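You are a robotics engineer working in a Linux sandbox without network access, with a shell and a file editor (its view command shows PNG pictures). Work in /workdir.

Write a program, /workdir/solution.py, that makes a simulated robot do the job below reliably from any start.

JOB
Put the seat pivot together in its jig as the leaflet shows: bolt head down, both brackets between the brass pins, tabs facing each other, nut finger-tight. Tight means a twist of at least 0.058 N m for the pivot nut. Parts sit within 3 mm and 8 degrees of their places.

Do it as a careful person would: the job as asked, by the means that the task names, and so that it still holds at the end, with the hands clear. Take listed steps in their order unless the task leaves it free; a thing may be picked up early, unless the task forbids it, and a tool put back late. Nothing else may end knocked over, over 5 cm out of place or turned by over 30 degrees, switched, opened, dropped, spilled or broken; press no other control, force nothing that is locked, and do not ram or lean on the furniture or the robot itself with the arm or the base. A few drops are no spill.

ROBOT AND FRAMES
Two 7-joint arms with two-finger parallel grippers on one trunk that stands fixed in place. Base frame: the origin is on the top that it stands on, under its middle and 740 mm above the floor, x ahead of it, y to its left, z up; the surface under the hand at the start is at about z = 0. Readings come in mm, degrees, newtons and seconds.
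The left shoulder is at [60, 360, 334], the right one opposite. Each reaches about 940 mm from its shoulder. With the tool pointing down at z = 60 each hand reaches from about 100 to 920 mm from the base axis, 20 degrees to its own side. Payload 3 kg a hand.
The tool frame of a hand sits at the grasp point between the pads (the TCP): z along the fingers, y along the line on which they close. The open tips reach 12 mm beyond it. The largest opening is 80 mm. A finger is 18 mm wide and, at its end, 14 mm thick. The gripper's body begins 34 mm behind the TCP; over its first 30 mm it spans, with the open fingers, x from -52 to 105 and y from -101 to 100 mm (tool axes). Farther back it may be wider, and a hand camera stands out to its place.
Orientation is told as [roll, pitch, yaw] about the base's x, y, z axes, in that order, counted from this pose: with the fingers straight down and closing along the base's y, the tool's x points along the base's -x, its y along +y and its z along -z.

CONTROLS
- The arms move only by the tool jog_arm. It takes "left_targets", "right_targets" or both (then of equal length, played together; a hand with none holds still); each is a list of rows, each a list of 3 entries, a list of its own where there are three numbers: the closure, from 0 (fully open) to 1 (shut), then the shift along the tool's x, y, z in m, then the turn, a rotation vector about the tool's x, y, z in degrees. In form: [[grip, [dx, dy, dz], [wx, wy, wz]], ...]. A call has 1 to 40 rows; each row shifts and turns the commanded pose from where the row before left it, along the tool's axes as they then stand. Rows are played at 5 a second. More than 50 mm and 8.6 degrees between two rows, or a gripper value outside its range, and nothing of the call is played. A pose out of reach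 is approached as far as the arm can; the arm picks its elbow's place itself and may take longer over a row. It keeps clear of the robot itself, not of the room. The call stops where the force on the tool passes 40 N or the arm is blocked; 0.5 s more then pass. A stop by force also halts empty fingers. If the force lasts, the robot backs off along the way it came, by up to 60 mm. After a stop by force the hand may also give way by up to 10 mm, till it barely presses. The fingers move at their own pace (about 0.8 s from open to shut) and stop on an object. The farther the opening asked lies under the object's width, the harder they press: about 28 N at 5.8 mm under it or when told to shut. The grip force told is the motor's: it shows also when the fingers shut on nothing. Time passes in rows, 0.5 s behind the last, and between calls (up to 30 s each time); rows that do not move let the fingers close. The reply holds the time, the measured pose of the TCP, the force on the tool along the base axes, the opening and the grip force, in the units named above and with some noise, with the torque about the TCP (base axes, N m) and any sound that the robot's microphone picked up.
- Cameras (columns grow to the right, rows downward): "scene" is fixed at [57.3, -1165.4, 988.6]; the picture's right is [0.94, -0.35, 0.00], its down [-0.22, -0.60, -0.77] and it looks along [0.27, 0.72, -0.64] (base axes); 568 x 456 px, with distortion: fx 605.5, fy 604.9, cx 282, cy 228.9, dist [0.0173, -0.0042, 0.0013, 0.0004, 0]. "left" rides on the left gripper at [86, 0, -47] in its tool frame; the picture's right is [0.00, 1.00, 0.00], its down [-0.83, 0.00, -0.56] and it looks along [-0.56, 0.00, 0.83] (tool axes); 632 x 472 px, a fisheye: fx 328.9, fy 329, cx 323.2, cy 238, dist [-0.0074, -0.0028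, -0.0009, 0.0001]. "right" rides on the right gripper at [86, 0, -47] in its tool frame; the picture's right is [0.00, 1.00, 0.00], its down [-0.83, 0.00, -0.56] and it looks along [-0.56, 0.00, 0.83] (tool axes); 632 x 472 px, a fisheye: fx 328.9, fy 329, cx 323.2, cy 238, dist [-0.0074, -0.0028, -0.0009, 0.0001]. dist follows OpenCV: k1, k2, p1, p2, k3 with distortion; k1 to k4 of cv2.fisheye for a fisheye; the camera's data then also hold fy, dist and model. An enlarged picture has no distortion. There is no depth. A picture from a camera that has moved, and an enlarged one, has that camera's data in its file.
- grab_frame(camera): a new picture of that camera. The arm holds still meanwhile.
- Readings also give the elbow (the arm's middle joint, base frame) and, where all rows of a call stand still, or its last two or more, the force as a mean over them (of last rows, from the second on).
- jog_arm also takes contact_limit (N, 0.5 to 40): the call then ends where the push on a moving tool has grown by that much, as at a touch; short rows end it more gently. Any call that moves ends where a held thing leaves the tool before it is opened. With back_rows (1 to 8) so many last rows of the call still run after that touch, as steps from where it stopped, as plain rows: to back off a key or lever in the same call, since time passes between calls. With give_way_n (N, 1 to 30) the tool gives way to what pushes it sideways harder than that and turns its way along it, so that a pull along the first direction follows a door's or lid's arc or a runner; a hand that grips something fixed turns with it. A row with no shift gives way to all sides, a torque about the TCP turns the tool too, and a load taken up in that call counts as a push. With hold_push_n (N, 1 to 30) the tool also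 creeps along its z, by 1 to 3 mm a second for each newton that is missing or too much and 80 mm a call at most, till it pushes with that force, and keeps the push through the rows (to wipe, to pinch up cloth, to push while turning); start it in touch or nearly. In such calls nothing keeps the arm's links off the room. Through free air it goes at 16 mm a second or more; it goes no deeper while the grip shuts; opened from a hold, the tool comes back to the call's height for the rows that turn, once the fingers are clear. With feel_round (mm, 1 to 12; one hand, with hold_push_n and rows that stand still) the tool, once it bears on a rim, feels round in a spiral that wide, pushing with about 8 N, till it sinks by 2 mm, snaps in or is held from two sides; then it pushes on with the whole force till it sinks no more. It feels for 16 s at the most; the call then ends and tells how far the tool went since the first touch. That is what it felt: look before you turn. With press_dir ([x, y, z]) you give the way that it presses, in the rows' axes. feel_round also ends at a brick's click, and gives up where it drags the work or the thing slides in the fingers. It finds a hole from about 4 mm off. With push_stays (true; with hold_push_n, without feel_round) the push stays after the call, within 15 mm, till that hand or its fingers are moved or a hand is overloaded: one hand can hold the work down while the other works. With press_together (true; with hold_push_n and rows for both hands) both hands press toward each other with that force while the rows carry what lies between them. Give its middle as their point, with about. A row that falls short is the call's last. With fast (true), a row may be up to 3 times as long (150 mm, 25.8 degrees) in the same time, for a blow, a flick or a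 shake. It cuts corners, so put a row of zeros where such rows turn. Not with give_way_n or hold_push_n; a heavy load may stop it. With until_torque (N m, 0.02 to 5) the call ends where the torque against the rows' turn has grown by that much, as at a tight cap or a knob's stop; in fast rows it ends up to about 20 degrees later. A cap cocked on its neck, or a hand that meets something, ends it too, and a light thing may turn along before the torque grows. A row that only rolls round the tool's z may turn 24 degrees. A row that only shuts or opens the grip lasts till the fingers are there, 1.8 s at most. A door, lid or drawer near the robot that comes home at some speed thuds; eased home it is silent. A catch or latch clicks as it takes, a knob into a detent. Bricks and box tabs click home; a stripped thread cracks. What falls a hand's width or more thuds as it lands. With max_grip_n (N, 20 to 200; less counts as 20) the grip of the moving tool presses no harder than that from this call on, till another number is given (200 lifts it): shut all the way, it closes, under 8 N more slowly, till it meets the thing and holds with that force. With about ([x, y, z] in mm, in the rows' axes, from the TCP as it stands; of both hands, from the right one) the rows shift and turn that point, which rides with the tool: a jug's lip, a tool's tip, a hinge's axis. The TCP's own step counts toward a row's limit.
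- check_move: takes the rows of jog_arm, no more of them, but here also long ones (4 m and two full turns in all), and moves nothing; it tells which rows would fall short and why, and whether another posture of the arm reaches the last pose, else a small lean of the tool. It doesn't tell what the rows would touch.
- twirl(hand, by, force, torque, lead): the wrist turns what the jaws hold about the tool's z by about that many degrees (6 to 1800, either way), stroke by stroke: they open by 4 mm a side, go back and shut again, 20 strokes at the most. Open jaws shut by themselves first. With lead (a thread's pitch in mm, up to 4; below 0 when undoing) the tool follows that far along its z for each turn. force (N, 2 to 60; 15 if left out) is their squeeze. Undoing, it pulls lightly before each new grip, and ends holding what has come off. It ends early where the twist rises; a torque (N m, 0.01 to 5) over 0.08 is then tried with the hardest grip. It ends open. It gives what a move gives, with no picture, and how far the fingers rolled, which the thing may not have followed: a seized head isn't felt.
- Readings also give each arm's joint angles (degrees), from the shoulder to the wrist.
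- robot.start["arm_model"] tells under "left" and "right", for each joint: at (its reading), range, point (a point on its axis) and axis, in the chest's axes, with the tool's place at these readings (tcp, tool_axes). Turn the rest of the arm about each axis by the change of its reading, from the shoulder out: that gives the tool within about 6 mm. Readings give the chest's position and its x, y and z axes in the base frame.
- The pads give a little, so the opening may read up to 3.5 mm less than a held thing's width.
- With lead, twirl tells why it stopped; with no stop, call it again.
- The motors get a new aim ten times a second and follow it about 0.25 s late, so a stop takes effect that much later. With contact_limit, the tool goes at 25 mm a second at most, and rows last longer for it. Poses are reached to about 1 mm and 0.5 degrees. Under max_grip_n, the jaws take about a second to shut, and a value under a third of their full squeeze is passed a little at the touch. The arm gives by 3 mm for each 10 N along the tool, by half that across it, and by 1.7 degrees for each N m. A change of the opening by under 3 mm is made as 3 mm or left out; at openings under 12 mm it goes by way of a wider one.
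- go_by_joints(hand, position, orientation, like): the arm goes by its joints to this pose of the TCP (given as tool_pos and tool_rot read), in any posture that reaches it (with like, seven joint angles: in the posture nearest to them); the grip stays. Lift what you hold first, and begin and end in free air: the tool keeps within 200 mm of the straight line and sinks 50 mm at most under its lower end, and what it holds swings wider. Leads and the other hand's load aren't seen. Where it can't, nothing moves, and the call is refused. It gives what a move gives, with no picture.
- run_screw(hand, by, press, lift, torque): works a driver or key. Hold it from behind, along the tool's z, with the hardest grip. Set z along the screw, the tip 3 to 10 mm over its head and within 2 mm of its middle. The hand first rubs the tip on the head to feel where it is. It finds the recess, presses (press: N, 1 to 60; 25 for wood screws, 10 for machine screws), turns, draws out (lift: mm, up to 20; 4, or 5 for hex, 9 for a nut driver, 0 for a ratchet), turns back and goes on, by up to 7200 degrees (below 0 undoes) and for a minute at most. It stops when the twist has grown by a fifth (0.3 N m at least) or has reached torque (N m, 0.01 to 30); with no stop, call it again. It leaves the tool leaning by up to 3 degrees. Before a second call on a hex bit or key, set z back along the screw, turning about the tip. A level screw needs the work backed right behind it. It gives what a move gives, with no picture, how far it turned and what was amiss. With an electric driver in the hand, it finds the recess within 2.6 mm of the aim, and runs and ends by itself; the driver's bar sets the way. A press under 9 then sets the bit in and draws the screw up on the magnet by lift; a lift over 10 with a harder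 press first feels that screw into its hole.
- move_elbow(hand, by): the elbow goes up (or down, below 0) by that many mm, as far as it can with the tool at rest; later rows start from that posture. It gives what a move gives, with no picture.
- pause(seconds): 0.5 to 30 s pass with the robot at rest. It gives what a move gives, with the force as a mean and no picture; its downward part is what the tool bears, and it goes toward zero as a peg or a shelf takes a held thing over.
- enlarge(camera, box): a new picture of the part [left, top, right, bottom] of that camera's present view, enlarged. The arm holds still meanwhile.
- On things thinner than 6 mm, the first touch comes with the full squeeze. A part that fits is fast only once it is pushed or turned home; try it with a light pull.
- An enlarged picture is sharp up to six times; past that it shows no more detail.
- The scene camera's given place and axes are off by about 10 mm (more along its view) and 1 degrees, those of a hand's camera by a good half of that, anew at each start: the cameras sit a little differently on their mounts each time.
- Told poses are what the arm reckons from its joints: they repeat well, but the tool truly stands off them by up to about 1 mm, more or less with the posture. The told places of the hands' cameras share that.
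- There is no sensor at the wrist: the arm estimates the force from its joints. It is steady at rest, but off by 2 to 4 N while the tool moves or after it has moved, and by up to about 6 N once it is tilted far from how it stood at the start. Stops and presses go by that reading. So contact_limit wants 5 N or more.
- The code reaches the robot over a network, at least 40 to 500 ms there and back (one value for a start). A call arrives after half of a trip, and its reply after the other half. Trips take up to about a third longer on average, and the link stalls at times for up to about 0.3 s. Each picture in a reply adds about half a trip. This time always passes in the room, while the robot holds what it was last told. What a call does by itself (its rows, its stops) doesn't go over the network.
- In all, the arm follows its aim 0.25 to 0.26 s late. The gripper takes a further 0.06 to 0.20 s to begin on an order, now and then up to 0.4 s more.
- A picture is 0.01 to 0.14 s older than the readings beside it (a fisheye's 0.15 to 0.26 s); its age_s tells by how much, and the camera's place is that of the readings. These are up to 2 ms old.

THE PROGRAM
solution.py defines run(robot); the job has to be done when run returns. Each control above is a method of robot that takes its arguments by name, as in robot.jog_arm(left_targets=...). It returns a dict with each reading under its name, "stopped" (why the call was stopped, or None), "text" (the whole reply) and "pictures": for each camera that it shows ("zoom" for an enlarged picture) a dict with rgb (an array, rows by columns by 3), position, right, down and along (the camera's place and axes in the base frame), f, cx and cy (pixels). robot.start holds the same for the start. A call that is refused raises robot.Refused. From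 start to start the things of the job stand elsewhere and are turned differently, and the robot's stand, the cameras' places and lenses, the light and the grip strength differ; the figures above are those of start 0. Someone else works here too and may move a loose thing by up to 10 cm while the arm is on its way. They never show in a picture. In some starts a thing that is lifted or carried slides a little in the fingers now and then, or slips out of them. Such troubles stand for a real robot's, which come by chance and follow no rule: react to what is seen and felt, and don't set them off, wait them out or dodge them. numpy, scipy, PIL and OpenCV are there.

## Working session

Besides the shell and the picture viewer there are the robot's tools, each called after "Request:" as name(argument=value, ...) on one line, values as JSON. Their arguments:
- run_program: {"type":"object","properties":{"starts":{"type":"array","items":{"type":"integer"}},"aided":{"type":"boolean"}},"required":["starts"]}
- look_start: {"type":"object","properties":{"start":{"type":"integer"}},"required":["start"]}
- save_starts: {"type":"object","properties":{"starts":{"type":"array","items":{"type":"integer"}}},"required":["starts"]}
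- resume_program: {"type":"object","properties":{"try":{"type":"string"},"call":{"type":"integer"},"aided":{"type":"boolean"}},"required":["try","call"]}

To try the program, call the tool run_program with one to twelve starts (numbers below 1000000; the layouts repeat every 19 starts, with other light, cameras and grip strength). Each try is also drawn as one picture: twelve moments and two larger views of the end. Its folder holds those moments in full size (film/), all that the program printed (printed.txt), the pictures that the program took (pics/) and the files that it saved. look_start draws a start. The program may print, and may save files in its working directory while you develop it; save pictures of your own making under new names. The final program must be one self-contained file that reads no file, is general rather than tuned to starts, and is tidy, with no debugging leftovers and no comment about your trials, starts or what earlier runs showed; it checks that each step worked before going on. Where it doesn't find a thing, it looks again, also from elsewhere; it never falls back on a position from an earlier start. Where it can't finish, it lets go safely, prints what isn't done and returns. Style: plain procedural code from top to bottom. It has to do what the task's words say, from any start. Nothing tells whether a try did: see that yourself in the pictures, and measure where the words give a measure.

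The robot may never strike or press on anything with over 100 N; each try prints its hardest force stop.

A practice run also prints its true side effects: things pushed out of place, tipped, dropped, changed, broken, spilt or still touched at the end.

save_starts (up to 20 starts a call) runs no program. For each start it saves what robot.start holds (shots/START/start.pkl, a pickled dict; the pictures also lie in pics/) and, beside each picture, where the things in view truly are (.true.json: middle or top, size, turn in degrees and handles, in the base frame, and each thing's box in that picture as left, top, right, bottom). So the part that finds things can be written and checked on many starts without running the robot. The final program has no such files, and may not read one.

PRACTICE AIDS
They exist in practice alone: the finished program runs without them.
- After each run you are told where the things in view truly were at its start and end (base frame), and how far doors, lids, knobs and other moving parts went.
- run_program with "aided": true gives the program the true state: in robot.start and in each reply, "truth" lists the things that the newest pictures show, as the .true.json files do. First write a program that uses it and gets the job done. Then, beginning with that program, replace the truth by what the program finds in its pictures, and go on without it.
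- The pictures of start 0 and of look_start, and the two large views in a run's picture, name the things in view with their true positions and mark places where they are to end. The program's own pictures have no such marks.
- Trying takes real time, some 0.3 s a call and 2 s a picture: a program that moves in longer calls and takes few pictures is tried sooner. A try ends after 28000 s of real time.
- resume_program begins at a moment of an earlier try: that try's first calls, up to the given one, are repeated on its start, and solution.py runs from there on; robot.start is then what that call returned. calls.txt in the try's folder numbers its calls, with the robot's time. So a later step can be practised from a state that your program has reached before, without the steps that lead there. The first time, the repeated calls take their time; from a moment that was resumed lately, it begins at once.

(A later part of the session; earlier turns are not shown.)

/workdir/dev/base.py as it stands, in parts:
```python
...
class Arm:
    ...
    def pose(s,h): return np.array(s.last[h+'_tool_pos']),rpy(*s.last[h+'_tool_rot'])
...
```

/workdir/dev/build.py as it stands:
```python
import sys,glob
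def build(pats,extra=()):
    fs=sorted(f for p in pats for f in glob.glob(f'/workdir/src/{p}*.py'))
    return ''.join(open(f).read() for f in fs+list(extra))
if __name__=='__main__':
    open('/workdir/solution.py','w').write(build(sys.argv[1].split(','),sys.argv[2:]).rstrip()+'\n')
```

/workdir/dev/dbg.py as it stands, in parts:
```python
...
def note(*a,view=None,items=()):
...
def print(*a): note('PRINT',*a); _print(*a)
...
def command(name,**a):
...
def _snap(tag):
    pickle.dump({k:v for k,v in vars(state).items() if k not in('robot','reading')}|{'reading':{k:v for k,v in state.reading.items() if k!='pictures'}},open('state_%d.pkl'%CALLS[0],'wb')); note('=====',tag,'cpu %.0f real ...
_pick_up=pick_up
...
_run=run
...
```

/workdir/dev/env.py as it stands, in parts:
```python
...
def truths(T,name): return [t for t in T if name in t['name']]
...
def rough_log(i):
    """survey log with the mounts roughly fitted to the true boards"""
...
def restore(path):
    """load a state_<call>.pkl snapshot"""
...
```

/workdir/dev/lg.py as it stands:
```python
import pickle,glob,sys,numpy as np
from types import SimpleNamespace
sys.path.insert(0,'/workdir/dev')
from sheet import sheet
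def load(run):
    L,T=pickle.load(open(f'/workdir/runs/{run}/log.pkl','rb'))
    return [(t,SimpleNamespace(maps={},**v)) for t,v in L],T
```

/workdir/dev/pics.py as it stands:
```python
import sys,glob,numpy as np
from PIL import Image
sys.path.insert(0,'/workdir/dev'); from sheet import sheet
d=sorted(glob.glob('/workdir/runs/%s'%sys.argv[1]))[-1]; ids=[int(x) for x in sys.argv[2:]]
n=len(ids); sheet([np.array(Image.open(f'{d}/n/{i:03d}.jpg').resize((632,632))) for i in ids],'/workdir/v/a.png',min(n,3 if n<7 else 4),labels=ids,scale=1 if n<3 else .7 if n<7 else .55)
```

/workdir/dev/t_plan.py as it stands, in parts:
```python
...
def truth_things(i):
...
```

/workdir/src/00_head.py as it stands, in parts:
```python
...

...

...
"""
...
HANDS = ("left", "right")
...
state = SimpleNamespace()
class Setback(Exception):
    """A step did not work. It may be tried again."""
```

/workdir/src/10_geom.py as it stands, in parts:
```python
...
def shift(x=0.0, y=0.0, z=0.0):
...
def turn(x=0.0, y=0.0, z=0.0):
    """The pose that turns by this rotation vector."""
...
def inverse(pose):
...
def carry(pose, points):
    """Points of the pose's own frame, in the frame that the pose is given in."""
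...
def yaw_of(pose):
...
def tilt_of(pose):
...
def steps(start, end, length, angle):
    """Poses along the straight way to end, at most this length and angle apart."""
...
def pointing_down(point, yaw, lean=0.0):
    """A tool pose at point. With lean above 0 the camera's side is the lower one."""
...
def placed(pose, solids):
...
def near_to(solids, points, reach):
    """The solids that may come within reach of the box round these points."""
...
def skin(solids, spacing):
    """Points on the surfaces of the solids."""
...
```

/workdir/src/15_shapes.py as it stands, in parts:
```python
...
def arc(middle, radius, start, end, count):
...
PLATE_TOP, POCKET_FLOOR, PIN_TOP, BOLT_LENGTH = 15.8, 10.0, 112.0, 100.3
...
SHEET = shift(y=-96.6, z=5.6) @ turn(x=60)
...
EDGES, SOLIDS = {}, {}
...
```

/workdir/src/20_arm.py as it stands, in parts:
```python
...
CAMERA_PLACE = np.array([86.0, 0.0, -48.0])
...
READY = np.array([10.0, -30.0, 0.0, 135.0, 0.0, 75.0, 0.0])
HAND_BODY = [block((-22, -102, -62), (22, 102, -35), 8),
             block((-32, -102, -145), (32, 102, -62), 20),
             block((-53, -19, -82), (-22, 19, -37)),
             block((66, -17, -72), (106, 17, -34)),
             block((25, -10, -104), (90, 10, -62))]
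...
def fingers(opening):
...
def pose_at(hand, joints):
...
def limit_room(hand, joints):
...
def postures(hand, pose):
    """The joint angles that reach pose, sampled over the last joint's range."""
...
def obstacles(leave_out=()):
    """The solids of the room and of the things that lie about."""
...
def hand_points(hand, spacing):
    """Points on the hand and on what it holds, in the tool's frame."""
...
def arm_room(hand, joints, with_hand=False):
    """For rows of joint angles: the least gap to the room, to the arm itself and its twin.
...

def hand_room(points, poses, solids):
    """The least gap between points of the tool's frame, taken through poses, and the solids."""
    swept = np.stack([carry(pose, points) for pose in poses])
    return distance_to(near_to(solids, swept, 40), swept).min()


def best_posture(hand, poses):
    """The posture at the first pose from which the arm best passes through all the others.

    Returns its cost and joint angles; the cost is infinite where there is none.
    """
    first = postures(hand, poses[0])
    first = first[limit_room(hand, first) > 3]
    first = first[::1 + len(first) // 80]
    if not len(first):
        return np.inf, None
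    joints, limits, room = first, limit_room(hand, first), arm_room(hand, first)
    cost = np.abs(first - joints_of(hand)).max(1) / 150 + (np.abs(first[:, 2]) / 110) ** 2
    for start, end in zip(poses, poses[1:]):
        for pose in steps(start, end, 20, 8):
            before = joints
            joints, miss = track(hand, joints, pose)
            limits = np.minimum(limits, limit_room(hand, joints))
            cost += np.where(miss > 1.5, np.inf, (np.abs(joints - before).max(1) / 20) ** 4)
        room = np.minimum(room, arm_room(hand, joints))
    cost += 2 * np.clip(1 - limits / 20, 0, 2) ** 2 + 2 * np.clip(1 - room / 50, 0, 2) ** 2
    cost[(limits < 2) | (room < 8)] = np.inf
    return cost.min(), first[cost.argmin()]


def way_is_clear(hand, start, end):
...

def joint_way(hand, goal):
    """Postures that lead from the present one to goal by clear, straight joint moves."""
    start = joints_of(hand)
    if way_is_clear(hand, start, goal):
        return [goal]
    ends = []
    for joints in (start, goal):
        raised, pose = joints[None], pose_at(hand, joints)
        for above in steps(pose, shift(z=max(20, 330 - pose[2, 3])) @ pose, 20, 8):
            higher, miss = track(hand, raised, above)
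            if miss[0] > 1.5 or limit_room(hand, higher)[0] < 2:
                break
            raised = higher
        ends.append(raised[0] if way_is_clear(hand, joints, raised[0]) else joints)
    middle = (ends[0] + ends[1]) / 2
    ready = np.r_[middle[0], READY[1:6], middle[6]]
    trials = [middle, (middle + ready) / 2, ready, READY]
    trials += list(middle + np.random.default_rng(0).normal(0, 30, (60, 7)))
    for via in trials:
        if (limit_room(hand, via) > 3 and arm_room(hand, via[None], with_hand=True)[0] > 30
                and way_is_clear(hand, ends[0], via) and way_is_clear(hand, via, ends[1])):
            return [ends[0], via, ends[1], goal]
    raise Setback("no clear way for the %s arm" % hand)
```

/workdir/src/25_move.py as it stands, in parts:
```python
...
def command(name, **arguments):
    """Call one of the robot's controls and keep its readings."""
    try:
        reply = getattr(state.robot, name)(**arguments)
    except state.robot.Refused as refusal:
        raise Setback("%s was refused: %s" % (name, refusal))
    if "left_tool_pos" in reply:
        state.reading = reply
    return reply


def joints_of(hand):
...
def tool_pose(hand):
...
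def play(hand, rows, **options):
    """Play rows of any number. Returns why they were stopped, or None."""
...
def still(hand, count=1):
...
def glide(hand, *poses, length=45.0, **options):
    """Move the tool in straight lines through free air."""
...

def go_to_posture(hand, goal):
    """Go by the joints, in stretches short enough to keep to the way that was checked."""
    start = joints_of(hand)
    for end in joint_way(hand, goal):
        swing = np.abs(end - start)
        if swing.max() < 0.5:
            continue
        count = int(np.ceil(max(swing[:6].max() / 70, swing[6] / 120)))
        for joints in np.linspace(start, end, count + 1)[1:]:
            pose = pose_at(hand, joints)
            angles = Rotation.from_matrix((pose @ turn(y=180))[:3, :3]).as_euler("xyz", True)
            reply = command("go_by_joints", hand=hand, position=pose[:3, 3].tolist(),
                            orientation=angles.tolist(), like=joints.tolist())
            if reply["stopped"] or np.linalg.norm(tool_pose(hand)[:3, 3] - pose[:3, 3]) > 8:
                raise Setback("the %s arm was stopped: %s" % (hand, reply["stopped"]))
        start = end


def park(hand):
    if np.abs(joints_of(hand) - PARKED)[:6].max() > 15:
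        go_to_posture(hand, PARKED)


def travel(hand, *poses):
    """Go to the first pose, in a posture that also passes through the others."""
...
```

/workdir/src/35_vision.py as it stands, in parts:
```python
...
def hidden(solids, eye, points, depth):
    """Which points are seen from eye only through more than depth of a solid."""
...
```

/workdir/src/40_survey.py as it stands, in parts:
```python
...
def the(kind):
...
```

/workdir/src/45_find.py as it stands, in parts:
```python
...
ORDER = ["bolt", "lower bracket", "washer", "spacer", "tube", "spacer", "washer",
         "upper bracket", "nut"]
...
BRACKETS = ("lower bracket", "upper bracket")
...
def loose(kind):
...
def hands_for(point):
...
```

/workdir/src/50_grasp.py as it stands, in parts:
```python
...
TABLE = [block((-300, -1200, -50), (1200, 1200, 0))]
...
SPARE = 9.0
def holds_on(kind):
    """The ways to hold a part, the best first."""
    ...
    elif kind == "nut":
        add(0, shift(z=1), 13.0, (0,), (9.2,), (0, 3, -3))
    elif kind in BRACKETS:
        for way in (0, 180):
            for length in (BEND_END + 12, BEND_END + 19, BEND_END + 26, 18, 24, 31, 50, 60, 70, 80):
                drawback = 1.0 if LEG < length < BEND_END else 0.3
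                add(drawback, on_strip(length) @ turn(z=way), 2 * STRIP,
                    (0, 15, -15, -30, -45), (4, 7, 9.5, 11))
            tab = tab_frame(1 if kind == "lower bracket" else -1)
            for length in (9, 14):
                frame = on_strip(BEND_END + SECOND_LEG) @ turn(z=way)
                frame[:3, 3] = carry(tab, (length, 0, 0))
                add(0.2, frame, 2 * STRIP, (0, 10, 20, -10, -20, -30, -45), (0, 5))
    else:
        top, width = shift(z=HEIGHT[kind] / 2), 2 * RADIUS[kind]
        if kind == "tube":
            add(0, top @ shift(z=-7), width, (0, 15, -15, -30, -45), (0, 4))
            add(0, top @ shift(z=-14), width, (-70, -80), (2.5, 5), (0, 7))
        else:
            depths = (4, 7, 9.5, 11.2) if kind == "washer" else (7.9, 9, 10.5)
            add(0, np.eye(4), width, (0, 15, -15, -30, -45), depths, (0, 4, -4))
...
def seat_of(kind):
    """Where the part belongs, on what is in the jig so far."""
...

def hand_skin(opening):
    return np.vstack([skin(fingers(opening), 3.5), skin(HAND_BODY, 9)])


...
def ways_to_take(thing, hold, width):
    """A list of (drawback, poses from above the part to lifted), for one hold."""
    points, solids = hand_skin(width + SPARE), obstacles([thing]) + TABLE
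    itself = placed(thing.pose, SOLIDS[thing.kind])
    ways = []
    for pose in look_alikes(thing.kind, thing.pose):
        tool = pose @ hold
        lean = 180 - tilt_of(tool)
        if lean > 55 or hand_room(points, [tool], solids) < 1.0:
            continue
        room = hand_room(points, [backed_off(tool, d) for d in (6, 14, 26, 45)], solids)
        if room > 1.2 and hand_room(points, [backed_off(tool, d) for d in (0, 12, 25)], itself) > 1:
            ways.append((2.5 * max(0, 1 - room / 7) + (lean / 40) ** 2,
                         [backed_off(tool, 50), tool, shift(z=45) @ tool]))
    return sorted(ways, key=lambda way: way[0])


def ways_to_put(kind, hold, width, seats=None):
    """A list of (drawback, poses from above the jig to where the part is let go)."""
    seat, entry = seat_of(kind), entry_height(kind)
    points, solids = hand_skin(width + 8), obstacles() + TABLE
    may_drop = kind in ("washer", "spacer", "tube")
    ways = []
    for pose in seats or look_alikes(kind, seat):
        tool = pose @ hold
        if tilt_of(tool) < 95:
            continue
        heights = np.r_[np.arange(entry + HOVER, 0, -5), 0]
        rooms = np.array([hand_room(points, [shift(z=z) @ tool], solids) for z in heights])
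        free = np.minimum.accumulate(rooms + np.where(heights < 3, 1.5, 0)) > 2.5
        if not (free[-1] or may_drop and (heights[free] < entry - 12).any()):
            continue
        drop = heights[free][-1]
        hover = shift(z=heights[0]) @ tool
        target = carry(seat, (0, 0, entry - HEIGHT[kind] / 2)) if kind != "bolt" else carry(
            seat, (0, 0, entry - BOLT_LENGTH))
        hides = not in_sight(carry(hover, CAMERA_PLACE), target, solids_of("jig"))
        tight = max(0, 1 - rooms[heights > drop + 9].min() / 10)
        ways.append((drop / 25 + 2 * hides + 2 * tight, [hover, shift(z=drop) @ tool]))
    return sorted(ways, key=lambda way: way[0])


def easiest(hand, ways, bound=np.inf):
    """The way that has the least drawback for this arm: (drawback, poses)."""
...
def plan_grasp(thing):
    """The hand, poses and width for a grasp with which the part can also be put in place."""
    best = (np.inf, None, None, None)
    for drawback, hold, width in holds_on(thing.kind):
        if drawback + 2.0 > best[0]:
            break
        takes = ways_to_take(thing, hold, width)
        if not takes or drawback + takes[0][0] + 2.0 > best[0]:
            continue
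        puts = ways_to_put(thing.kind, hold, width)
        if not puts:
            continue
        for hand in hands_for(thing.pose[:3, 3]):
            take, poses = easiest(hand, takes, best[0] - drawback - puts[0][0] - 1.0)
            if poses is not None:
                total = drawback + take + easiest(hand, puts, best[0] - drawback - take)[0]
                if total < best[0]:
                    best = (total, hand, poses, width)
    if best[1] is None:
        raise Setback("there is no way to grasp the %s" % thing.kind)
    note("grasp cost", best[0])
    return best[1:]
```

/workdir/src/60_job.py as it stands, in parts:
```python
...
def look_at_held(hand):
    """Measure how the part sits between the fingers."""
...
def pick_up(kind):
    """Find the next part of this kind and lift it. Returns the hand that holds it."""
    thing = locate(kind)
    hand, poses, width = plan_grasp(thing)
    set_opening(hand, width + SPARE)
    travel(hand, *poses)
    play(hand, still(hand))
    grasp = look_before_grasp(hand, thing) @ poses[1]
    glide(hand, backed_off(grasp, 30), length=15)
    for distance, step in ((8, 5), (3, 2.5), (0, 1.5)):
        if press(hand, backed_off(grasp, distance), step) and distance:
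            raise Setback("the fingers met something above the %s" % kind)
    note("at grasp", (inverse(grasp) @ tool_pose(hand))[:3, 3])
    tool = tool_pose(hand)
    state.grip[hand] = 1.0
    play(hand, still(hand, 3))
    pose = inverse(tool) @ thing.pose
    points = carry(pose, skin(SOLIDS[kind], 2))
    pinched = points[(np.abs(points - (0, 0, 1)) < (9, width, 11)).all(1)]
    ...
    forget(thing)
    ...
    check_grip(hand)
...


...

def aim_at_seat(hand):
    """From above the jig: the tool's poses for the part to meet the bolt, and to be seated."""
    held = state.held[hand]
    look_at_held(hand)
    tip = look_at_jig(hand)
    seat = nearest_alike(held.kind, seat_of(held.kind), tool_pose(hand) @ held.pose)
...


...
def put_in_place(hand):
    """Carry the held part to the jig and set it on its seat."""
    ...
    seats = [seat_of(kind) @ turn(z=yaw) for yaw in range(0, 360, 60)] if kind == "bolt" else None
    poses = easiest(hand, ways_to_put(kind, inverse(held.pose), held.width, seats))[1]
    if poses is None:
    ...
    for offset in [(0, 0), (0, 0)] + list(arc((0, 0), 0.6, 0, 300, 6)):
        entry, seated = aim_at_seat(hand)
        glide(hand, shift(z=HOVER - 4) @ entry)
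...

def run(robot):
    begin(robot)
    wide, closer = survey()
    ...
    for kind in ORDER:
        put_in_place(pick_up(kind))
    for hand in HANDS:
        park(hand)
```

```bash
cd /workdir && python3 - <<'EOF'
import re
p='src/50_grasp.py'; s=open(p).read()
s=s.replace('''def hand_skin(opening):
    return np.vstack([skin(fingers(opening), 3.5), skin(HAND_BODY, 9)])
''','''def hand_skin(opening, margin):
    """Points on the fingers, and on the hand's body grown by margin."""
    body = [(frame, half + margin, radius + margin) for frame, half, radius in HAND_BODY]
    return np.vstack([skin(fingers(opening), 3.5), skin(body, 9)])
''')
s=s.replace("hand_skin(width + SPARE), obstacles([thing])","hand_skin(width + SPARE, 2), obstacles([thing])")
s=s.replace('''def ways_to_put(kind, hold, width, seats=None):
    """A list of (drawback, poses from above the jig to where the part is let go)."""''','''def ways_to_put(kind, hold, width, margin, seats=None):
    """A list of (drawback, poses from above the jig to where the part is let go)."""''')
s=s.replace("hand_skin(width + 8), obstacles() + TABLE","hand_skin(width + 8, margin), obstacles() + TABLE")
s=s.replace("np.where(heights < 3, 1.5, 0)) > 2.5","np.where(heights < 3, 1.5, 0)) > 1 + margin / 2")
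s=s.replace("puts = ways_to_put(thing.kind, hold, width)","puts = ways_to_put(thing.kind, hold, width, 3)")
s=s.replace('''        for hand in hands_for(thing.pose[:3, 3]):
            take, poses = easiest(hand, takes, best[0] - drawback - puts[0][0] - 1.0)
            if poses is not None:
                total = drawback + take + easiest(hand, puts, best[0] - drawback - take)[0]
''','''        for hand, cost in zip(hands_for(thing.pose[:3, 3]), (drawback, drawback + 1.5)):
            take, poses = easiest(hand, takes, best[0] - cost - puts[0][0] - 1.0)
            if poses is not None:
                total = cost + take + easiest(hand, puts, best[0] - cost - take)[0]
''')
open(p,'w').write(s)
p='src/60_job.py'; s=open(p).read()
s=s.replace("held.width, seats))[1]","held.width, 0, seats))[1]")
open(p,'w').write(s)
p='dev/dbg.py'; s=open(p).read()
s=s.replace('''def run(robot):
    try: _run(robot)''','''def resume(robot):
    """dev: go on from the snapshot named in /workdir/resume.txt"""
    f=open('/workdir/resume.txt').read().strip(); d=pickle.load(open('/workdir/runs/'+f,'rb')); CALLS[0]=int(f.split('_')[-1][:-4])
    st=pickle.load(open('/workdir/shots/%d/start.pkl'%(int(f.split('start')[1].split('/')[0])%19),'rb'))
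    class R:
        def __getattr__(s,k): return d.get('start',st) if k=='start' else getattr(robot,k)
    for k,v in d.items(): setattr(state,k,v)
    state.robot=R()
    for h in HANDS:
        if state.held[h] is not None: put_in_place(h)
    for kind in ORDER[sum(t.fitted for t in state.things):]: fit(kind)
    finish()
def run(robot):
    try: resume(robot) if robot.start['clock']>1 else _run(robot)''')
s=s.replace("|{'reading':","|{'start':state.robot.start,'reading':")
open(p,'w').write(s)
p='src/60_job.py'; s=open(p).read()
s=s.replace('''def run(robot):''','''def fit(kind):
    put_in_place(pick_up(kind))


def finish():
    for hand in HANDS:
        park(hand)


def run(robot):''').replace('''        put_in_place(pick_up(kind))
    for hand in HANDS:
        park(hand)''','''        fit(kind)
    finish()''')
open(p,'w').write(s)
EOF
python3 dev/build.py 0,1,2,3,4,5,6 dev/dbg.py; echo 012_start3/state_102.pkl > resume.txt; sed -n '100,104p' runs/012_start3/calls.txt | cut -c1-150; cd dev; timeout 200 python3 t_plan.py 3
```

```text
100 187.7 s jog_arm
101 188.0 s enlarge
102 188.7 s enlarge
103 193.1 s go_by_joints
104 196.6 s go_by_joints
3 bo:l1.4/0 lo:NONE wa:l4.2/0(25s) sp:r4.2/0(15s) tu:l1.0/0 sp:l1.1/0 wa:l1.4/0 up:r2.5/1[34,72,-8] nu:l0.8/0 66
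```

```bash
cd /workdir/dev && cat > t.py <<'EOF'
from t_plan import *
for i in range(19):
    L,T=rough_log(i); j=the('jig').pose; t=truths(T,'leaflet')[0]; tj=truths(T,'jig')[0]
    l=inverse(j)@the('leaflet').pose; e=carry(l@SHEET,[(-210,0,0),(210,0,0)])
    print(i,j[:2,3].round(),round(yaw_of(j)),e[:,:2].round().tolist(),round(yaw_of(l)), np.round(t['centre'][:2]), the('leaflet').pose[:2,3].round())
EOF
python3 t.py; cat ../shots/3/pics/*scene*.true.json | python3 -c "
import json,sys
d=json.load(sys.stdin); d=d if isinstance(d,list) else d['things']
for t in d:
    if 'leaf' in t['name'] or 'jig' in t['name']: print(t)"
```

```text
{'name': 'leaflet', 'centre': [591.0, -241.0, 133.0], 'size': [420.0, 193.0, 265.0], 'yaw': -95.0, 'tilt': 0, 'foot_top_z': [0.0, 265.0], 'box': [137, 76, 327, 306]}Traceback (most recent call last):
  File "/workdir/dev/t.py", line 3, in <module>
    L,T=rough_log(i); j=the('jig').pose; t=truths(T,'leaflet')[0]; tj=truths(T,'jig')[0]
                                                                      ~~~~~~~~~~~~~~~^^^
IndexError: list index out of range
```

View /workdir/runs/012_start3/n/010.jpg

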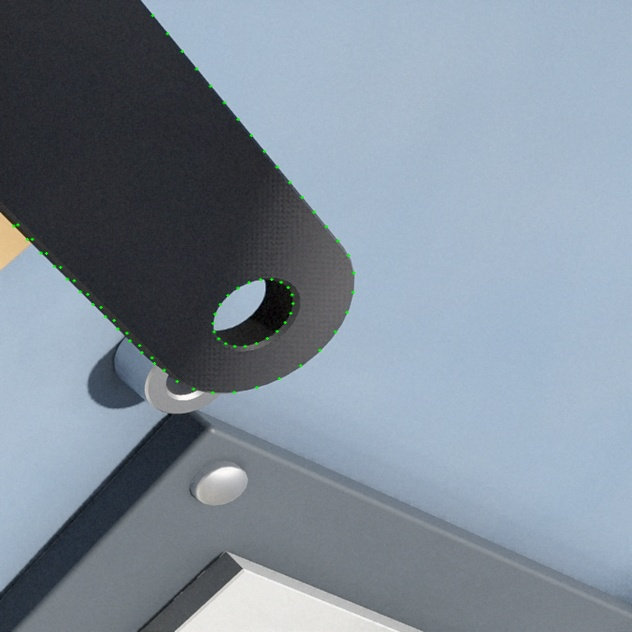

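```bash
cd /workdir/dev && sed -i "s/; tj=truths(T,'jig')\[0\]//" t.py && python3 t.py
```

```text
0 [ 369. -129.] -90 [[-125.0, 134.0], [293.0, 184.0]] 7 [ 625. -211.] [ 624. -201.]
1 [ 270. -131.] -90 [[-77.0, 128.0], [343.0, 115.0]] -2 [ 487. -266.] [ 488. -266.]
2 [ 319. -129.] -90 [[-158.0, 166.0], [262.0, 174.0]] 1 [ 586. -179.] [ 586. -180.]
3 [ 370. -130.] -90 [[-108.0, 144.0], [311.0, 106.0]] -5 [ 591. -241.] [ 591. -240.]
4 [ 370. -131.] -90 [[-160.0, 185.0], [260.0, 195.0]] 1 [ 658. -198.] [ 657. -178.]
5 [ 369. -130.] -90 [[-266.0, 124.0], [149.0, 188.0]] 9 [621. -56.] [621. -56.]
6 [ 370. -130.] -90 [[-145.0, 150.0], [274.0, 126.0]] -3 [ 604. -200.] [ 604. -200.]
7 [ 370. -130.] -90 [[-253.0, 188.0], [167.0, 201.0]] 2 [661. -92.] [661. -85.]
8 [ 369. -179.] -90 [[-232.0, 174.0], [186.0, 132.0]] -6 [ 618. -166.] [ 619. -165.]
9 [319. -79.] -90 [[-157.0, 179.0], [263.0, 162.0]] -2 [ 586. -138.] [ 586. -137.]
10 [ 370. -130.] -90 [[-105.0, 128.0], [315.0, 130.0]] 0 [ 595. -234.] [ 596. -234.]
11 [ 369. -130.] -90 [[-276.0, 197.0], [138.0, 126.0]] -10 [626. -78.] [626. -78.]
12 [ 370. -130.] -90 [[-226.0, 112.0], [189.0, 178.0]] 9 [611. -97.] [611. -97.]
13 [ 370. -130.] -90 [[-143.0, 93.0], [276.0, 116.0]] 3 [ 570. -182.] [ 570. -191.]
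14 [ 320. -180.] -90 [[-221.0, 188.0], [199.0, 170.0]] -2 [ 595. -174.] [ 595. -174.]
15 [ 320. -180.] -90 [[-304.0, 106.0], [116.0, 110.0]] 1 [524. -85.] [524. -85.]
16 [ 370. -130.] -90 [[-311.0, 157.0], [108.0, 133.0]] -3 [610. -34.] [611. -34.]
17 [ 369. -179.] -90 [[-187.0, 165.0], [233.0, 154.0]] -2 [ 627. -206.] [ 626. -205.]
18 [ 371. -129.] -90 [[-77.0, 98.0], [339.0, 153.0]] 8 [ 591. -249.] [ 592. -248.]
```

```bash
cd /workdir && python3 - <<'EOF'
p='src/50_grasp.py'; s=open(p).read()
s=s.replace('''    may_drop = kind in ("washer", "spacer", "tube")
''','''    may_drop = {"washer": entry - 12, "spacer": entry - 12, "tube": 30, "lower bracket": 25}.get(kind, 0)
''')
s=s.replace('''        if not (free[-1] or may_drop and (heights[free] < entry - 12).any()):
            continue
''','''        if not (heights[free] <= max(0, may_drop)).any():
            continue
''')
s=s.replace("ways.append((drop / 25 + 2","ways.append((drop / (12 if kind in BRACKETS else 25) + 2")
s=s.replace("for length in (9, 14):","for length in (11, 17):")
s=s.replace("(0, 10, 20, -10, -20, -30, -45), (0, 5))","(0, 8, 16, -8, -16, -30, -45), (0, 4))")
open(p,'w').write(s)
EOF
cat > dev/t.py <<'EOF'
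from t_plan import *
for i in (3,13,15,18,0):
    truth_things(i); t=loose('bolt')[0]; t.pose=seat_of('bolt'); t.fitted=True; out=[]
    for d,hold,w in holds_on('lower bracket'):
        ws=ways_to_put('lower bracket',hold,w,3)
        if ws: out.append((round(d+ws[0][0],1),hold[:3,3].round().astype(int).tolist(),round(180-tilt_of(hold)),round((ws[0][1][1]@inverse(hold))[2,3]-17.8),round(yaw_of(ws[0][1][0]))))
    print(i,len(out),str(sorted(out)[:5]).replace(', ',','))
EOF
cd dev; python3 t.py
```

```text
3 26 [(np.float64(1.6),[31,75,15],8,9,-140),(np.float64(1.8),[31,75,19],8,0,-140),(np.float64(2.5),[31,75,15],16,14,-140),(np.float64(2.5),[33,72,10],8,9,-140),(np.float64(2.5),[33,72,10],16,19,-140)]
13 0 []
15 2 [(np.float64(3.1),[31,75,19],0,25,-140),(np.float64(3.7),[33,72,14],0,25,-140)]
18 15 [(np.float64(2.2),[31,75,15],8,15,-140),(np.float64(2.2),[33,72,10],8,19,-140),(np.float64(2.4),[31,75,19],8,14,-140),(np.float64(2.5),[33,73,13],8,15,-140),(np.float64(2.6),[31,75,15],0,25,-140)]
0 46 [(np.float64(0.8),[31,75,15],16,0,-140),(np.float64(1.1),[31,75,15],8,0,-140),(np.float64(1.3),[30,76,19],16,0,-140),(np.float64(1.3),[32,73,13],16,0,-140),(np.float64(1.4),[31,75,15],30,0,-140)]
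```

```bash
cd /workdir && sed -i 's/"lower bracket": 25}/"lower bracket": 40}/' src/50_grasp.py && python3 dev/build.py 0,1,2,3,4,5,6 dev/dbg.py; cat resume.txt
```

```text
012_start3/state_102.pkl
```

Request:
resume_program(try="012_start3", call=102, aided=true)

```text
start 3: the program ran to its end; ended at 280 s after 36 calls; force stops 0; side effects: pivot lower is still touched; picture: runs/013_start3/film.png
truly, at the start (base frame, mm): pivot bolt middle [335.0, 134.0, 58.0], turned -87.0 degrees; lower hinge bracket middle [318.0, -361.0, 36.0], turned -105.0 degrees; leather pivot washer middle [289.0, 132.0, 18.0], turned -87.0 degrees; pivot spacer middle [312.0, -254.0, 6.0], turned 118.0 degrees; pivot tube middle [509.0, 130.0, 24.0], turned 135.0 degrees; pivot spacer middle [470.0, 135.0, 6.0], turned 179.0 degrees; leather pivot washer middle [292.0, 77.0, 18.0], turned -87.0 degrees; upper hinge bracket middle [283.0, -486.0, 31.0], turned -105.0 degrees; pivot nut middle [441.0, 12.0, 5.0], turned -9.0 degrees; leaflet middle [591.0, -241.0, 133.0], turned -95.0 degrees; hardware board middle [319.0, 58.0, 15.0], turned -87.0 degrees
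truly, at the end (base frame, mm): pivot bolt middle [370.0, -130.0, 61.0], turned -150.0 degrees; lower hinge bracket middle [407.0, -163.0, 147.0], turned -90.0 degrees; leather pivot washer middle [289.0, 132.0, 18.0], turned -87.0 degrees; pivot spacer middle [312.0, -254.0, 6.0], turned 118.0 degrees; pivot tube middle [509.0, 130.0, 24.0], turned 135.0 degrees; pivot spacer middle [470.0, 135.0, 6.0], turned 179.0 degrees; leather pivot washer middle [292.0, 77.0, 18.0], turned -87.0 degrees; upper hinge bracket middle [283.0, -486.0, 31.0], turned -105.0 degrees; pivot nut middle [441.0, 12.0, 5.0], turned -9.0 degrees; leaflet middle [591.0, -241.0, 133.0], turned -95.0 degrees; hardware board middle [319.0, 58.0, 15.0], turned -87.0 degrees; bracket rest middle [290.0, -425.0, 21.0], turned -105.0 degrees
CRASH
```

```bash
cd /workdir && cat > dev/n.sh <<'EOF'
#!/bin/bash
# notes of the last (or named) run, without traceback noise
d=$(ls -d /workdir/runs/${1:-*} | tail -1); grep -v '^  \|^$' $d/notes.txt | cut -c1-${3:-200} | tail -${2:-60}
EOF
chmod +x dev/n.sh; dev/n.sh; tail -8 runs/013*/notes.txt | head -5
```

```text
c102 188s  ===== pick lower bracket cpu 1 real 117
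c116 219s [0] lower bracket [0.76, 0.65] [ 290.5  -318.72   21.48] 0.03
c116 219s  grasp cost 5.18
c121 253s [1] before grasp lower bracket 0.79 [-0.06 -0.1   0.03]
c125 260s  at grasp [-0.05 -0.3  -0.51]
c129 264s [2] held lower bracket 0.79 [-0.57 -0.01  0.36] [ 0.17  0.49 -0.26] 20.80
c129 264s  ===== put right cpu 28 real 192
c136 277s [3] held lower bracket 0.71 [0.06 0.16 0.27] [-0.32 -0.37  0.05] 20.80
c137 277s [4] jig 0.76 [ 370.02 -129.62   -0.27] -90.05
c138 277s [5] tip 0.00 [0. 0. 0.]
c138 277s  rt['clock']>1 else _run(robot)
<run_path>.Setback: the bolt's tip cannot be made out
c138 277s  END cpu 29 real 212
                    ~~~~~~~~~~~^^^^^^
  File "solution.py", line 1674, in aim_at_seat
    tip = look_at_jig(hand)
  File "solution.py", line 1666, in look_at_jig
    raise Setback("the bolt's tip cannot be made out")
```

```bash
cd /workdir && python3 dev/pics.py '013*' 3 4 5
```

```text
(no output)
```

View /workdir/v/a.png

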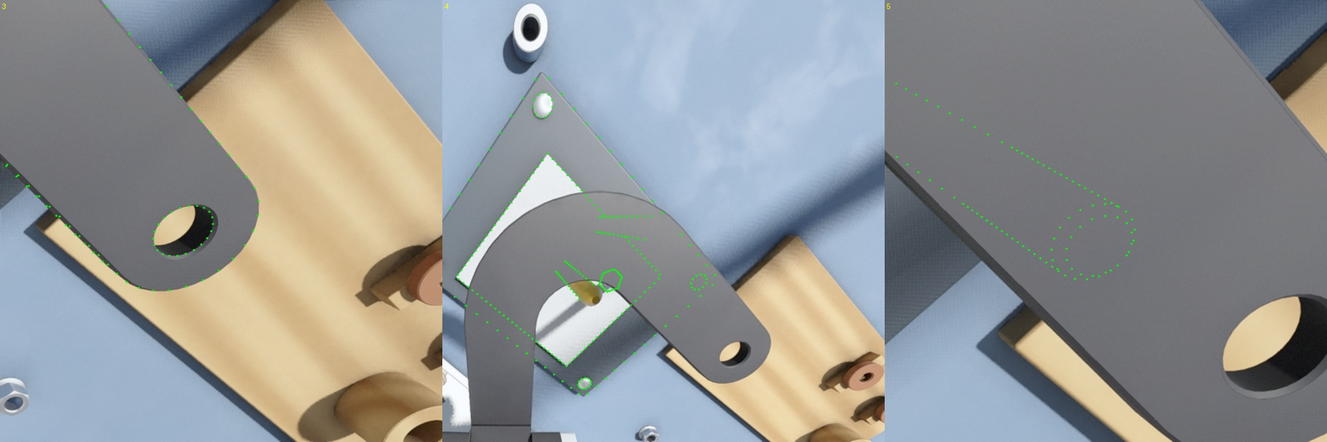

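```bash
cd /workdir && python3 - <<'EOF'
p='src/60_job.py'; s=open(p).read()
s=s.replace('''def aim_at_seat(hand):
    """From above the jig: the tool's poses for the part to meet the bolt, and to be seated."""
    held = state.held[hand]
    look_at_held(hand)
''','''def lookout(hand, hover):
    """A pose beside hover from which the held part does not hide where it is to go."""
    held = state.held[hand]
    heights = (PLATE_TOP,) if held.kind == "bolt" else (POCKET_FLOOR + BOLT_LENGTH - 8, PIN_TOP)
    goal = carry(the("jig").pose, [(x, y, z) for x, y in arc((0, 0), 6, 0, 315, 8) for z in heights])
    carried = placed(held.pose, SOLIDS[held.kind]) + fingers(held.width)
    pins = placed(the("jig").pose, SOLIDS["jig"][-2:])
    points = hand_points(hand, 8)
    options = []
    for radius in (0, 8, 16, 26, 38):
        for offset in arc((0, 0), radius, 0, 330, 12):
            tool = shift(*offset) @ hover
            covered = hidden(placed(tool, carried) + pins, carry(tool, CAMERA_PLACE), goal, -1.5)
            options.append((covered.mean() + radius / 400, tool))
    for _, tool in sorted(options, key=lambda option: option[0]):
        if hand_room(points, steps(hover, tool, 8, 8), obstacles()) > 4:
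            return tool
    return hover


def aim_at_seat(hand, hover):
    """From above the jig: the tool's poses for the part to meet the bolt, and to be seated."""
    held = state.held[hand]
    glide(hand, lookout(hand, hover), length=20)
    look_at_held(hand)
''')
s=s.replace("entry, seated = aim_at_seat(hand)","entry, seated = aim_at_seat(hand, poses[0])")
s=s.replace('''    travel(hand, *poses)
    play(hand, still(hand))
    for offset in''','''    travel(hand, *poses)
    for offset in''')
open(p,'w').write(s)
EOF
python3 dev/build.py 0,1,2,3,4,5,6 dev/dbg.py; echo 013_start3/state_129.pkl > resume.txt; head -3 runs/013_start3/calls.txt; tail -3 runs/013_start3/calls.txt
```

```text
1 1.5 s jog_arm
2 3.2 s jog_arm
3 5.4 s go_by_joints
136 277.8 s enlarge
137 278.5 s enlarge
138 279.2 s enlarge
```

Request:
resume_program(try="013_start3", call=129, aided=true)

```text
start 3: the program ran to its end; ended at 444 s after 79 calls; force stops 0; side effects: pivot collar0 is still touched; picture: runs/014_start3/film.png
truly, at the start (base frame, mm): pivot bolt middle [335.0, 134.0, 58.0], turned -87.0 degrees; lower hinge bracket middle [318.0, -361.0, 36.0], turned -105.0 degrees; leather pivot washer middle [289.0, 132.0, 18.0], turned -87.0 degrees; pivot spacer middle [312.0, -254.0, 6.0], turned 118.0 degrees; pivot tube middle [509.0, 130.0, 24.0], turned 135.0 degrees; pivot spacer middle [470.0, 135.0, 6.0], turned 179.0 degrees; leather pivot washer middle [292.0, 77.0, 18.0], turned -87.0 degrees; upper hinge bracket middle [283.0, -486.0, 31.0], turned -105.0 degrees; pivot nut middle [441.0, 12.0, 5.0], turned -9.0 degrees; leaflet middle [591.0, -241.0, 133.0], turned -95.0 degrees; hardware board middle [319.0, 58.0, 15.0], turned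 -87.0 degrees
truly, at the end (base frame, mm): pivot bolt middle [370.0, -130.0, 61.0], turned -150.0 degrees; lower hinge bracket middle [408.0, -163.0, 32.0], turned -90.0 degrees; leather pivot washer middle [289.0, 132.0, 18.0], turned -87.0 degrees; pivot spacer middle [312.0, -254.0, 110.0], turned 118.0 degrees; pivot tube middle [509.0, 130.0, 24.0], turned 135.0 degrees; pivot spacer middle [470.0, 135.0, 6.0], turned 179.0 degrees; leather pivot washer middle [370.0, -130.0, 23.0], turned -151.0 degrees; upper hinge bracket middle [283.0, -486.0, 31.0], turned -105.0 degrees; pivot nut middle [441.0, 12.0, 5.0], turned -9.0 degrees; bracket rest middle [290.0, -425.0, 21.0], turned -105.0 degrees; leaflet middle [591.0, -241.0, 133.0], turned -95.0 degrees; hardware board middle [319.0, 58.0, 15.0], turned -87.0 degrees
CRASH
```

```bash
cd /workdir && dev/n.sh '' 100 170
```

```text
c129 264s  ===== put right cpu 1 real 52
c136 277s [0] held lower bracket 0.73 [-0.01 -0.22  0.53] [-0.25 -0.29 -0.07] 20.80
c137 277s [1] jig 0.77 [ 370.02 -129.74   -0.36] -90.04
c138 277s [2] tip 0.65 [-0.06  0.48  0.31]
c142 286s  at entry [-0.22 -0.56  1.16] [-0.24  0.02 -0.02]
c143 288s  went to [ 0.38 -0.26 -4.84] [-1.2, 0.2, -1.8]
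c145 296s  seated True 0.00 [-0.28  0.22  0.62] [-0.9, 1.5, -0.2]
c148 301s [3] jig 0.79 [ 369.98 -129.7    -0.37] -89.97
c149 301s [4] tip 0.64 [-0.24  0.27  0.56]
c149 301s  ===== pick washer cpu 3 real 104
c155 314s [5] small [(1.25, 'washer'), (0.17, 'tube'), (0.1, 'tube'), (-0.32, 'spacer')] [291.36  76.09  19.66]
c155 314s  grasp cost 3.28
c159 339s [6] before grasp washer 0.70 [-0.36  0.04 -0.2 ]
c163 346s  at grasp [-0.4   0.28 -0.14]
c166 350s [7] held washer 0.63 [ 0.53 -0.85 -0.52] [-0.01 -0.05  0.12] 23.20
c166 350s  ===== put left cpu 23 real 156
c172 361s [8] held washer 0.67 [0.56 0.96 0.09] [ 0.09 -0.04  0.04] 23.20
c173 361s [9] jig 0.80 [ 369.99 -130.5     0.08] -90.15
c174 361s [10] tip 0.63 [ 0.17 -0.63  0.47]
c178 370s  at entry [0.11 0.11 1.28] [ 0.01  0.11 -0.19]
c179 372s  went to [ 0.21  0.21 -4.52] [-0.4, 3.4, 0.5]
c181 376s  seated False 50.87 [ 0.08 -0.23 50.5 ] [-2.0, 3.1, -0.9]
c184 380s [11] jig 0.80 [ 369.81 -130.59   -0.27] -90.19
c185 380s [12] tip 0.69 [ 0.19 -0.63  0.44]
c185 380s  ===== pick spacer cpu 26 real 193
c190 392s [13] small [(1.16, 'spacer'), (0.56, 'nut'), (0.25, 'spacer'), (-0.24, 'tube')] [ 312.42 -254.26    5.39]
c190 392s  grasp cost 4.08
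c199 429s [14] before grasp spacer 0.66 [-0.11  0.06 -0.07]
c203 436s  at grasp [0.   0.15 0.32]
c206 440s [15] held spacer 0.69 [-0.68 -0.17 -0.02] [-0.41  0.15 -0.  ] 16.00
c206 440s  ===== put right cpu 50 real 255
c208 444s  File "solution.py", line 1814, in put_in_place
<run_path>.Setback: go_by_joints was refused: it found no way there; nothing moved
c208 444s  END cpu 51 real 260
```

```bash
cd /workdir/dev && cat > t.py <<'EOF'
from env import *
restore('014_start3/state_206.pkl'); h='right'; held=state.held[h]; kind=held.kind
print(tool_pose(h), joints_of(h), joints_of('left'))
ways=ways_to_put(kind, inverse(held.pose), held.width, 0)
c,poses=easiest(h,ways); print(c,poses[0],poses[1][2,3]); c,goal=best_posture(h,poses); print(c,goal)
print(joint_way(h,goal))
EOF
python3 t.py; tail -4 ../runs/014_start3/calls.txt
```

```text
[[  -0.7   -0.7    0.   312.1]
 [  -0.7    0.7   -0.  -254.2]
 [   0.    -0.    -1.    58.8]
 [   0.     0.     0.     1. ]] [  -1.9   19.1   34.8  149.7  141.8  -18.3 -157.7] [-63.3 -25.1  -1.3 125.1  -0.6  79.8 -19.4]
3.1565901917035744 [[  -0.5   -0.9    0.   370.4]
 [  -0.9    0.5    0.  -130.3]
 [  -0.    -0.    -1.   143.4]
 [   0.     0.     0.     1. ]] 78.40549080249934
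1.0680838695565587 [ 27.5  -5.6   9.4 158.9   2.   26.4 -25. ]
[array([ -23. ,   11.2,   52.4,  148.4,  158.6,  -26.4, -177.7]), array([   2.7,   -8.8,   30. ,  148. ,   81.4,   17.2, -102.4]), array([ 28.5, -28.8,   7.5, 147.6,   4.1,  60.8, -27. ]), array([ 27.5,  -5.6,   9.4, 158.9,   2. ,  26.4, -25. ])]
204 438.1 s jog_arm
205 440.2 s jog_arm
206 440.5 s enlarge
207 443.8 s go_by_joints
```

```bash
cd /workdir/dev && cat > t.py <<'EOF'
from env import *
restore('014_start3/state_206.pkl'); h='right'
print(state.robot.start['arm_model'][h]['range'])
for p in ((312,-254,14),(312,-254,60),(290,-360,40),(370,-130,143),(270,-130,130)):
  for yaw in (0,45,90,-45,-90):
    P=postures(h,pointing_down(p,yaw)); P=P[np.abs(P[:,4])<100]
    if len(P): r=limit_room(h,P); a=arm_room(h,P); i=np.minimum(r,a/2).argmax(); print(p,yaw,P[i],r[i].round(),a[i].round())
    else: print(p,yaw,None)
EOF
python3 t.py | awk 'NR==1 || NR%5==2 || NR%5==4'
```

```text
[[-164.0, 164.0], [-99.0, 99.0], [-164.0, 164.0], [6.0, 174.0], [-164.0, 164.0], [-33.0, 179.0], [-209.0, 119.0]]
(312, -254, 14) 0 [ 17.   21.7  22.3 158.5  98.8  -8.2 -61. ] 15.0 56.0
(312, -254, 14) 90 [ 28.8  21.8 -22.5 158.4 -99.1  -8.3  17. ] 16.0 63.0
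(312, -254, 60) 0 [-86.6  55.   77.7 168.2 -93.9  53.4  79. ] 6.0 18.0
(312, -254, 60) 90 [-86.6  55.   77.7 168.2 -93.9  53.4 -11. ] 6.0 18.0
(290, -360, 40) 0 [-12.7  12.8  32.7 168.1  98.4  -7.  -79. ] 6.0 52.0
(290, -360, 40) 90 [ -12.7   12.8   32.7  168.1   98.4   -7.  -169. ] 6.0 58.0
(370, -130, 143) 0 [-63.1  67.9  91.8 151.8 -77.6  71.4  87. ] 22.0 108.0
(370, -130, 143) 90 [-63.1  67.9  91.8 151.8 -77.6  71.4  -3. ] 22.0 108.0
(270, -130, 130) 0 [-65.   72.   93.  164.7 -82.3  73.5  99. ] 9.0 36.0
(270, -130, 130) 90 [-65.   72.   93.  164.7 -82.3  73.5   9. ] 9.0 36.0
```

```bash
cd /workdir && python3 - <<'EOF'
p='src/50_grasp.py'; s=open(p).read()
s=s.replace("drop / (12 if kind in BRACKETS else 25)","drop / (12 if kind in BRACKETS else 100)")
s=s.replace("(drawback, drawback + 1.5)","(drawback, drawback + 0.5)")
s=s.replace('''        rooms = np.array([hand_room(points, [shift(z=z) @ tool], solids) for z in heights])
        free = np.minimum.accumulate(rooms + np.where(heights < 3, 1.5, 0)) > 1 + margin / 2
        if not (heights[free] <= max(0, may_drop)).any():
            continue
        drop = heights[free][-1]
''','''        near = near_to(solids, np.array([carry(shift(z=z) @ tool, points) for z in heights[[0, -1]]]), 12)
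        drop, least = np.inf, 10.0
        for z in heights:
            room = hand_room(points, [shift(z=z) @ tool], near, 12)
            if room + 1.5 * (z < 3) < 1 + margin / 2:
                break
            drop, least = z, min(least, room + 10 * (z < max(0, may_drop) + 9))
        if drop > max(0, may_drop):
            continue
''')
s=s.replace("tight = max(0, 1 - rooms[heights > drop + 9].min() / 10)","tight = 1 - least / 10")
open(p,'w').write(s)
p='src/20_arm.py'; s=open(p).read()
s=s.replace('''def hand_room(points, poses, solids):''','''def hand_room(points, poses, solids, reach=30):''').replace("near_to(solids, swept, 40), swept).min()","near_to(solids, swept, reach), swept).min()")
s=s.replace("/ 150 + (np.abs(first[:, 2]) / 110) ** 2","/ 200 + ((first[:, [2, 4]] / 100) ** 2).sum(1)")
s=s.replace('''def joint_way(hand, goal):
    """Postures that lead from the present one to goal by clear, straight joint moves."""
    start = joints_of(hand)
    if way_is_clear(hand, start, goal):
''','''def joint_way(hand, goal, attempt):
    """Postures that lead from the present one to goal by clear, straight joint moves.

    Each attempt gives another way.
    """
    start = joints_of(hand)
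    if attempt == 0 and way_is_clear(hand, start, goal):
''')
s=s.replace('''    trials = [middle, (middle + ready) / 2, ready, READY]
    trials += list(middle + np.random.default_rng(0).normal(0, 30, (60, 7)))
''','''    trials = [middle, (middle + ready) / 2, ready, READY][attempt:]
    trials += list(middle + np.random.default_rng(attempt).normal(0, 30, (60, 7)))
''')
open(p,'w').write(s)
p='src/25_move.py'; s=open(p).read()
a=s.index('def go_to_posture'); b=s.index('def park')
s=s[:a]+'''def follow(hand, way, stretch):
    """Go by the joints through the postures, in stretches short enough to keep to that way.

    Returns False where the robot refuses a stretch.
    """
    start = joints_of(hand)
    for end in way:
        swing = np.abs(end - start)
        count = int(np.ceil(max(swing[:6].max(), 0.6 * swing[6]) / stretch - 0.01))
        for joints in np.linspace(start, end, count + 1)[1:]:
            pose = pose_at(hand, joints)
            angles = Rotation.from_matrix((pose @ turn(y=180))[:3, :3]).as_euler("xyz", True)
            try:
                reply = command("go_by_joints", hand=hand, position=pose[:3, 3].tolist(),
                                orientation=angles.tolist(), like=joints.tolist())
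            except Refusal as refusal:
                note("refused", refusal, joints_of(hand), joints, pose[:3, 3])
                return False
            if reply["stopped"] or np.linalg.norm(tool_pose(hand)[:3, 3] - pose[:3, 3]) > 8:
                raise Setback("the %s arm was stopped: %s" % (hand, reply["stopped"]))
        start = end
    return True


def go_to_posture(hand, goal):
    for attempt, stretch in enumerate((70, 70, 35, 90, 50)):
        if follow(hand, joint_way(hand, goal, attempt), stretch):
            return
    raise Setback("the %s arm finds no way" % hand)


'''+s[b:]
s=s.replace('raise Setback("%s was refused','raise Refusal("%s was refused')
open(p,'w').write(s)
p='src/00_head.py'; s=open(p).read()
s+='''class Refusal(Setback):
    """The robot refused a call, and nothing moved."""


'''
open(p,'w').write(s)
EOF
python3 dev/build.py 0,1,2,3,4,5,6 dev/dbg.py; echo 014_start3/state_185.pkl > resume.txt; cd dev; python3 t_plan.py 3
```

```text
3 bo:l1.2/0 lo:l2.9/8[33,72,10] wa:l2.5/0 sp:l2.2/0 tu:l0.7/0 sp:l0.9/0 wa:l1.0/0 up:r2.5/17[33,72,-10] nu:l0.6/0 6
```

Request:
resume_program(try="014_start3", call=185, aided=true)

```text
start 3: the program ran to its end; ended at 512 s after 74 calls; force stops 0; side effects: pivot tube is still touched; picture: runs/015_start3/film.png
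truly, at the start (base frame, mm): pivot bolt middle [335.0, 134.0, 58.0], turned -87.0 degrees; lower hinge bracket middle [318.0, -361.0, 36.0], turned -105.0 degrees; leather pivot washer middle [289.0, 132.0, 18.0], turned -87.0 degrees; pivot spacer middle [312.0, -254.0, 6.0], turned 118.0 degrees; pivot tube middle [509.0, 130.0, 24.0], turned 135.0 degrees; pivot spacer middle [470.0, 135.0, 6.0], turned 179.0 degrees; leather pivot washer middle [292.0, 77.0, 18.0], turned -87.0 degrees; upper hinge bracket middle [283.0, -486.0, 31.0], turned -105.0 degrees; pivot nut middle [441.0, 12.0, 5.0], turned -9.0 degrees; leaflet middle [591.0, -241.0, 133.0], turned -95.0 degrees; hardware board middle [319.0, 58.0, 15.0], turned -87.0 degrees
truly, at the end (base frame, mm): pivot bolt middle [373.0, -124.0, 84.0], turned -149.0 degrees; lower hinge bracket middle [408.0, -153.0, 41.0], turned -90.0 degrees; leather pivot washer middle [289.0, 132.0, 18.0], turned -87.0 degrees; pivot spacer middle [370.0, -121.0, 55.0], turned 11.0 degrees; pivot tube middle [378.0, -130.0, 154.0], turned 62.0 degrees; pivot spacer middle [470.0, 135.0, 6.0], turned 179.0 degrees; leather pivot washer middle [369.0, -120.0, 47.0], turned -150.0 degrees; upper hinge bracket middle [283.0, -486.0, 31.0], turned -105.0 degrees; pivot nut middle [441.0, 12.0, 5.0], turned -9.0 degrees; leaflet middle [591.0, -241.0, 133.0], turned -95.0 degrees; hardware board middle [319.0, 58.0, 15.0], turned -87.0 degrees; bracket rest middle [290.0, -425.0, 21.0], turned -105.0 degrees
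CRASH
```

```bash
cd /workdir && dev/n.sh '' 100 330 | grep -v ' jig \| at grasp\|small'
```

```text
c185 380s  ===== pick spacer cpu 1 real 97
c190 392s  grasp cost 3.30
c200 419s [1] before grasp spacer 0.67 [ 0.04 -0.43 -0.  ]
c207 430s [2] held spacer 0.68 [-0.41 -0.67  0.46] [-0.14  0.32  0.01] 16.00
c207 430s  ===== put left cpu 8 real 134
c208 430s  refused go_by_joints was refused: it found no way there; nothing moved [ 86.6  44.6 -20.8  98.6  22.5  41.2 100.2] [ 91.49  23.12 -28.61  90.35  11.7   69.75 106.81] [ 311.89 -254.39  330.  ]
c214 442s [3] held spacer 0.70 [0.6  0.54 0.02] [0.13 0.06 0.01] 16.00
c216 442s [5] tip 0.70 [ 0.3  -0.75  0.35]
c220 451s  at entry [0.09 0.14 1.29] [ 0.04 -0.02  0.22]
c221 453s  went to [ 0.19  0.44 -4.71] [1.2, 2.7, 1.2]
c223 458s  seated False 41.27 [-0.21  0.59 41.92] [-0.2, 2.8, -0.2]
c227 462s [7] tip 0.69 [ 0.24 -0.71  0.38]
c227 462s  ===== pick tube cpu 10 real 173
c230 468s  grasp cost 0.51
c234 473s [9] before grasp tube 0.76 [ 0.02 -0.05 -0.42]
c241 484s [10] held tube 0.76 [-0.07 -0.69  0.08] [-0.07 -0.04  0.21] 22.00
c241 484s  ===== put left cpu 13 real 191
c247 495s [11] held tube 0.74 [ 0.63  0.53 -0.28] [ 0.1   0.03 -0.31] 22.00
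c249 495s [13] tip 0.71 [ 0.14 -0.65  0.34]
c253 504s  at entry [ 0.16 -0.15  1.25] [-0.14 -0.02 -0.27]
c254 506s  went to [ 0.26 -0.75 -2.45] [0.3, 0.4, -2.6]
c257 509s [14] held tube 0.72 [-0.03 -0.28  0.33] [ 0.01 -0.06 -0.42] 22.00
c259 509s [16] tip 0.19 [4.74 2.65 0.03]
c259 509s  run(robot)
<run_path>.Setback: the bolt's tip cannot be made out
c259 509s  END cpu 16 real 227
```

```bash
cd /workdir && tail -14 runs/015_start3/calls.txt | tr '\n' ';' && python3 dev/pics.py '015*' 11 13 14 16
```

```text
245 495.1 s jog_arm;246 495.3 s enlarge;247 496.3 s enlarge;248 496.9 s enlarge;249 498.7 s jog_arm;250 500.2 s jog_arm;251 501.9 s jog_arm;252 503.6 s jog_arm;253 506.2 s jog_arm;254 508.1 s jog_arm;255 509.4 s jog_arm;256 509.8 s enlarge;257 510.7 s enlarge;258 511.4 s enlarge;
```

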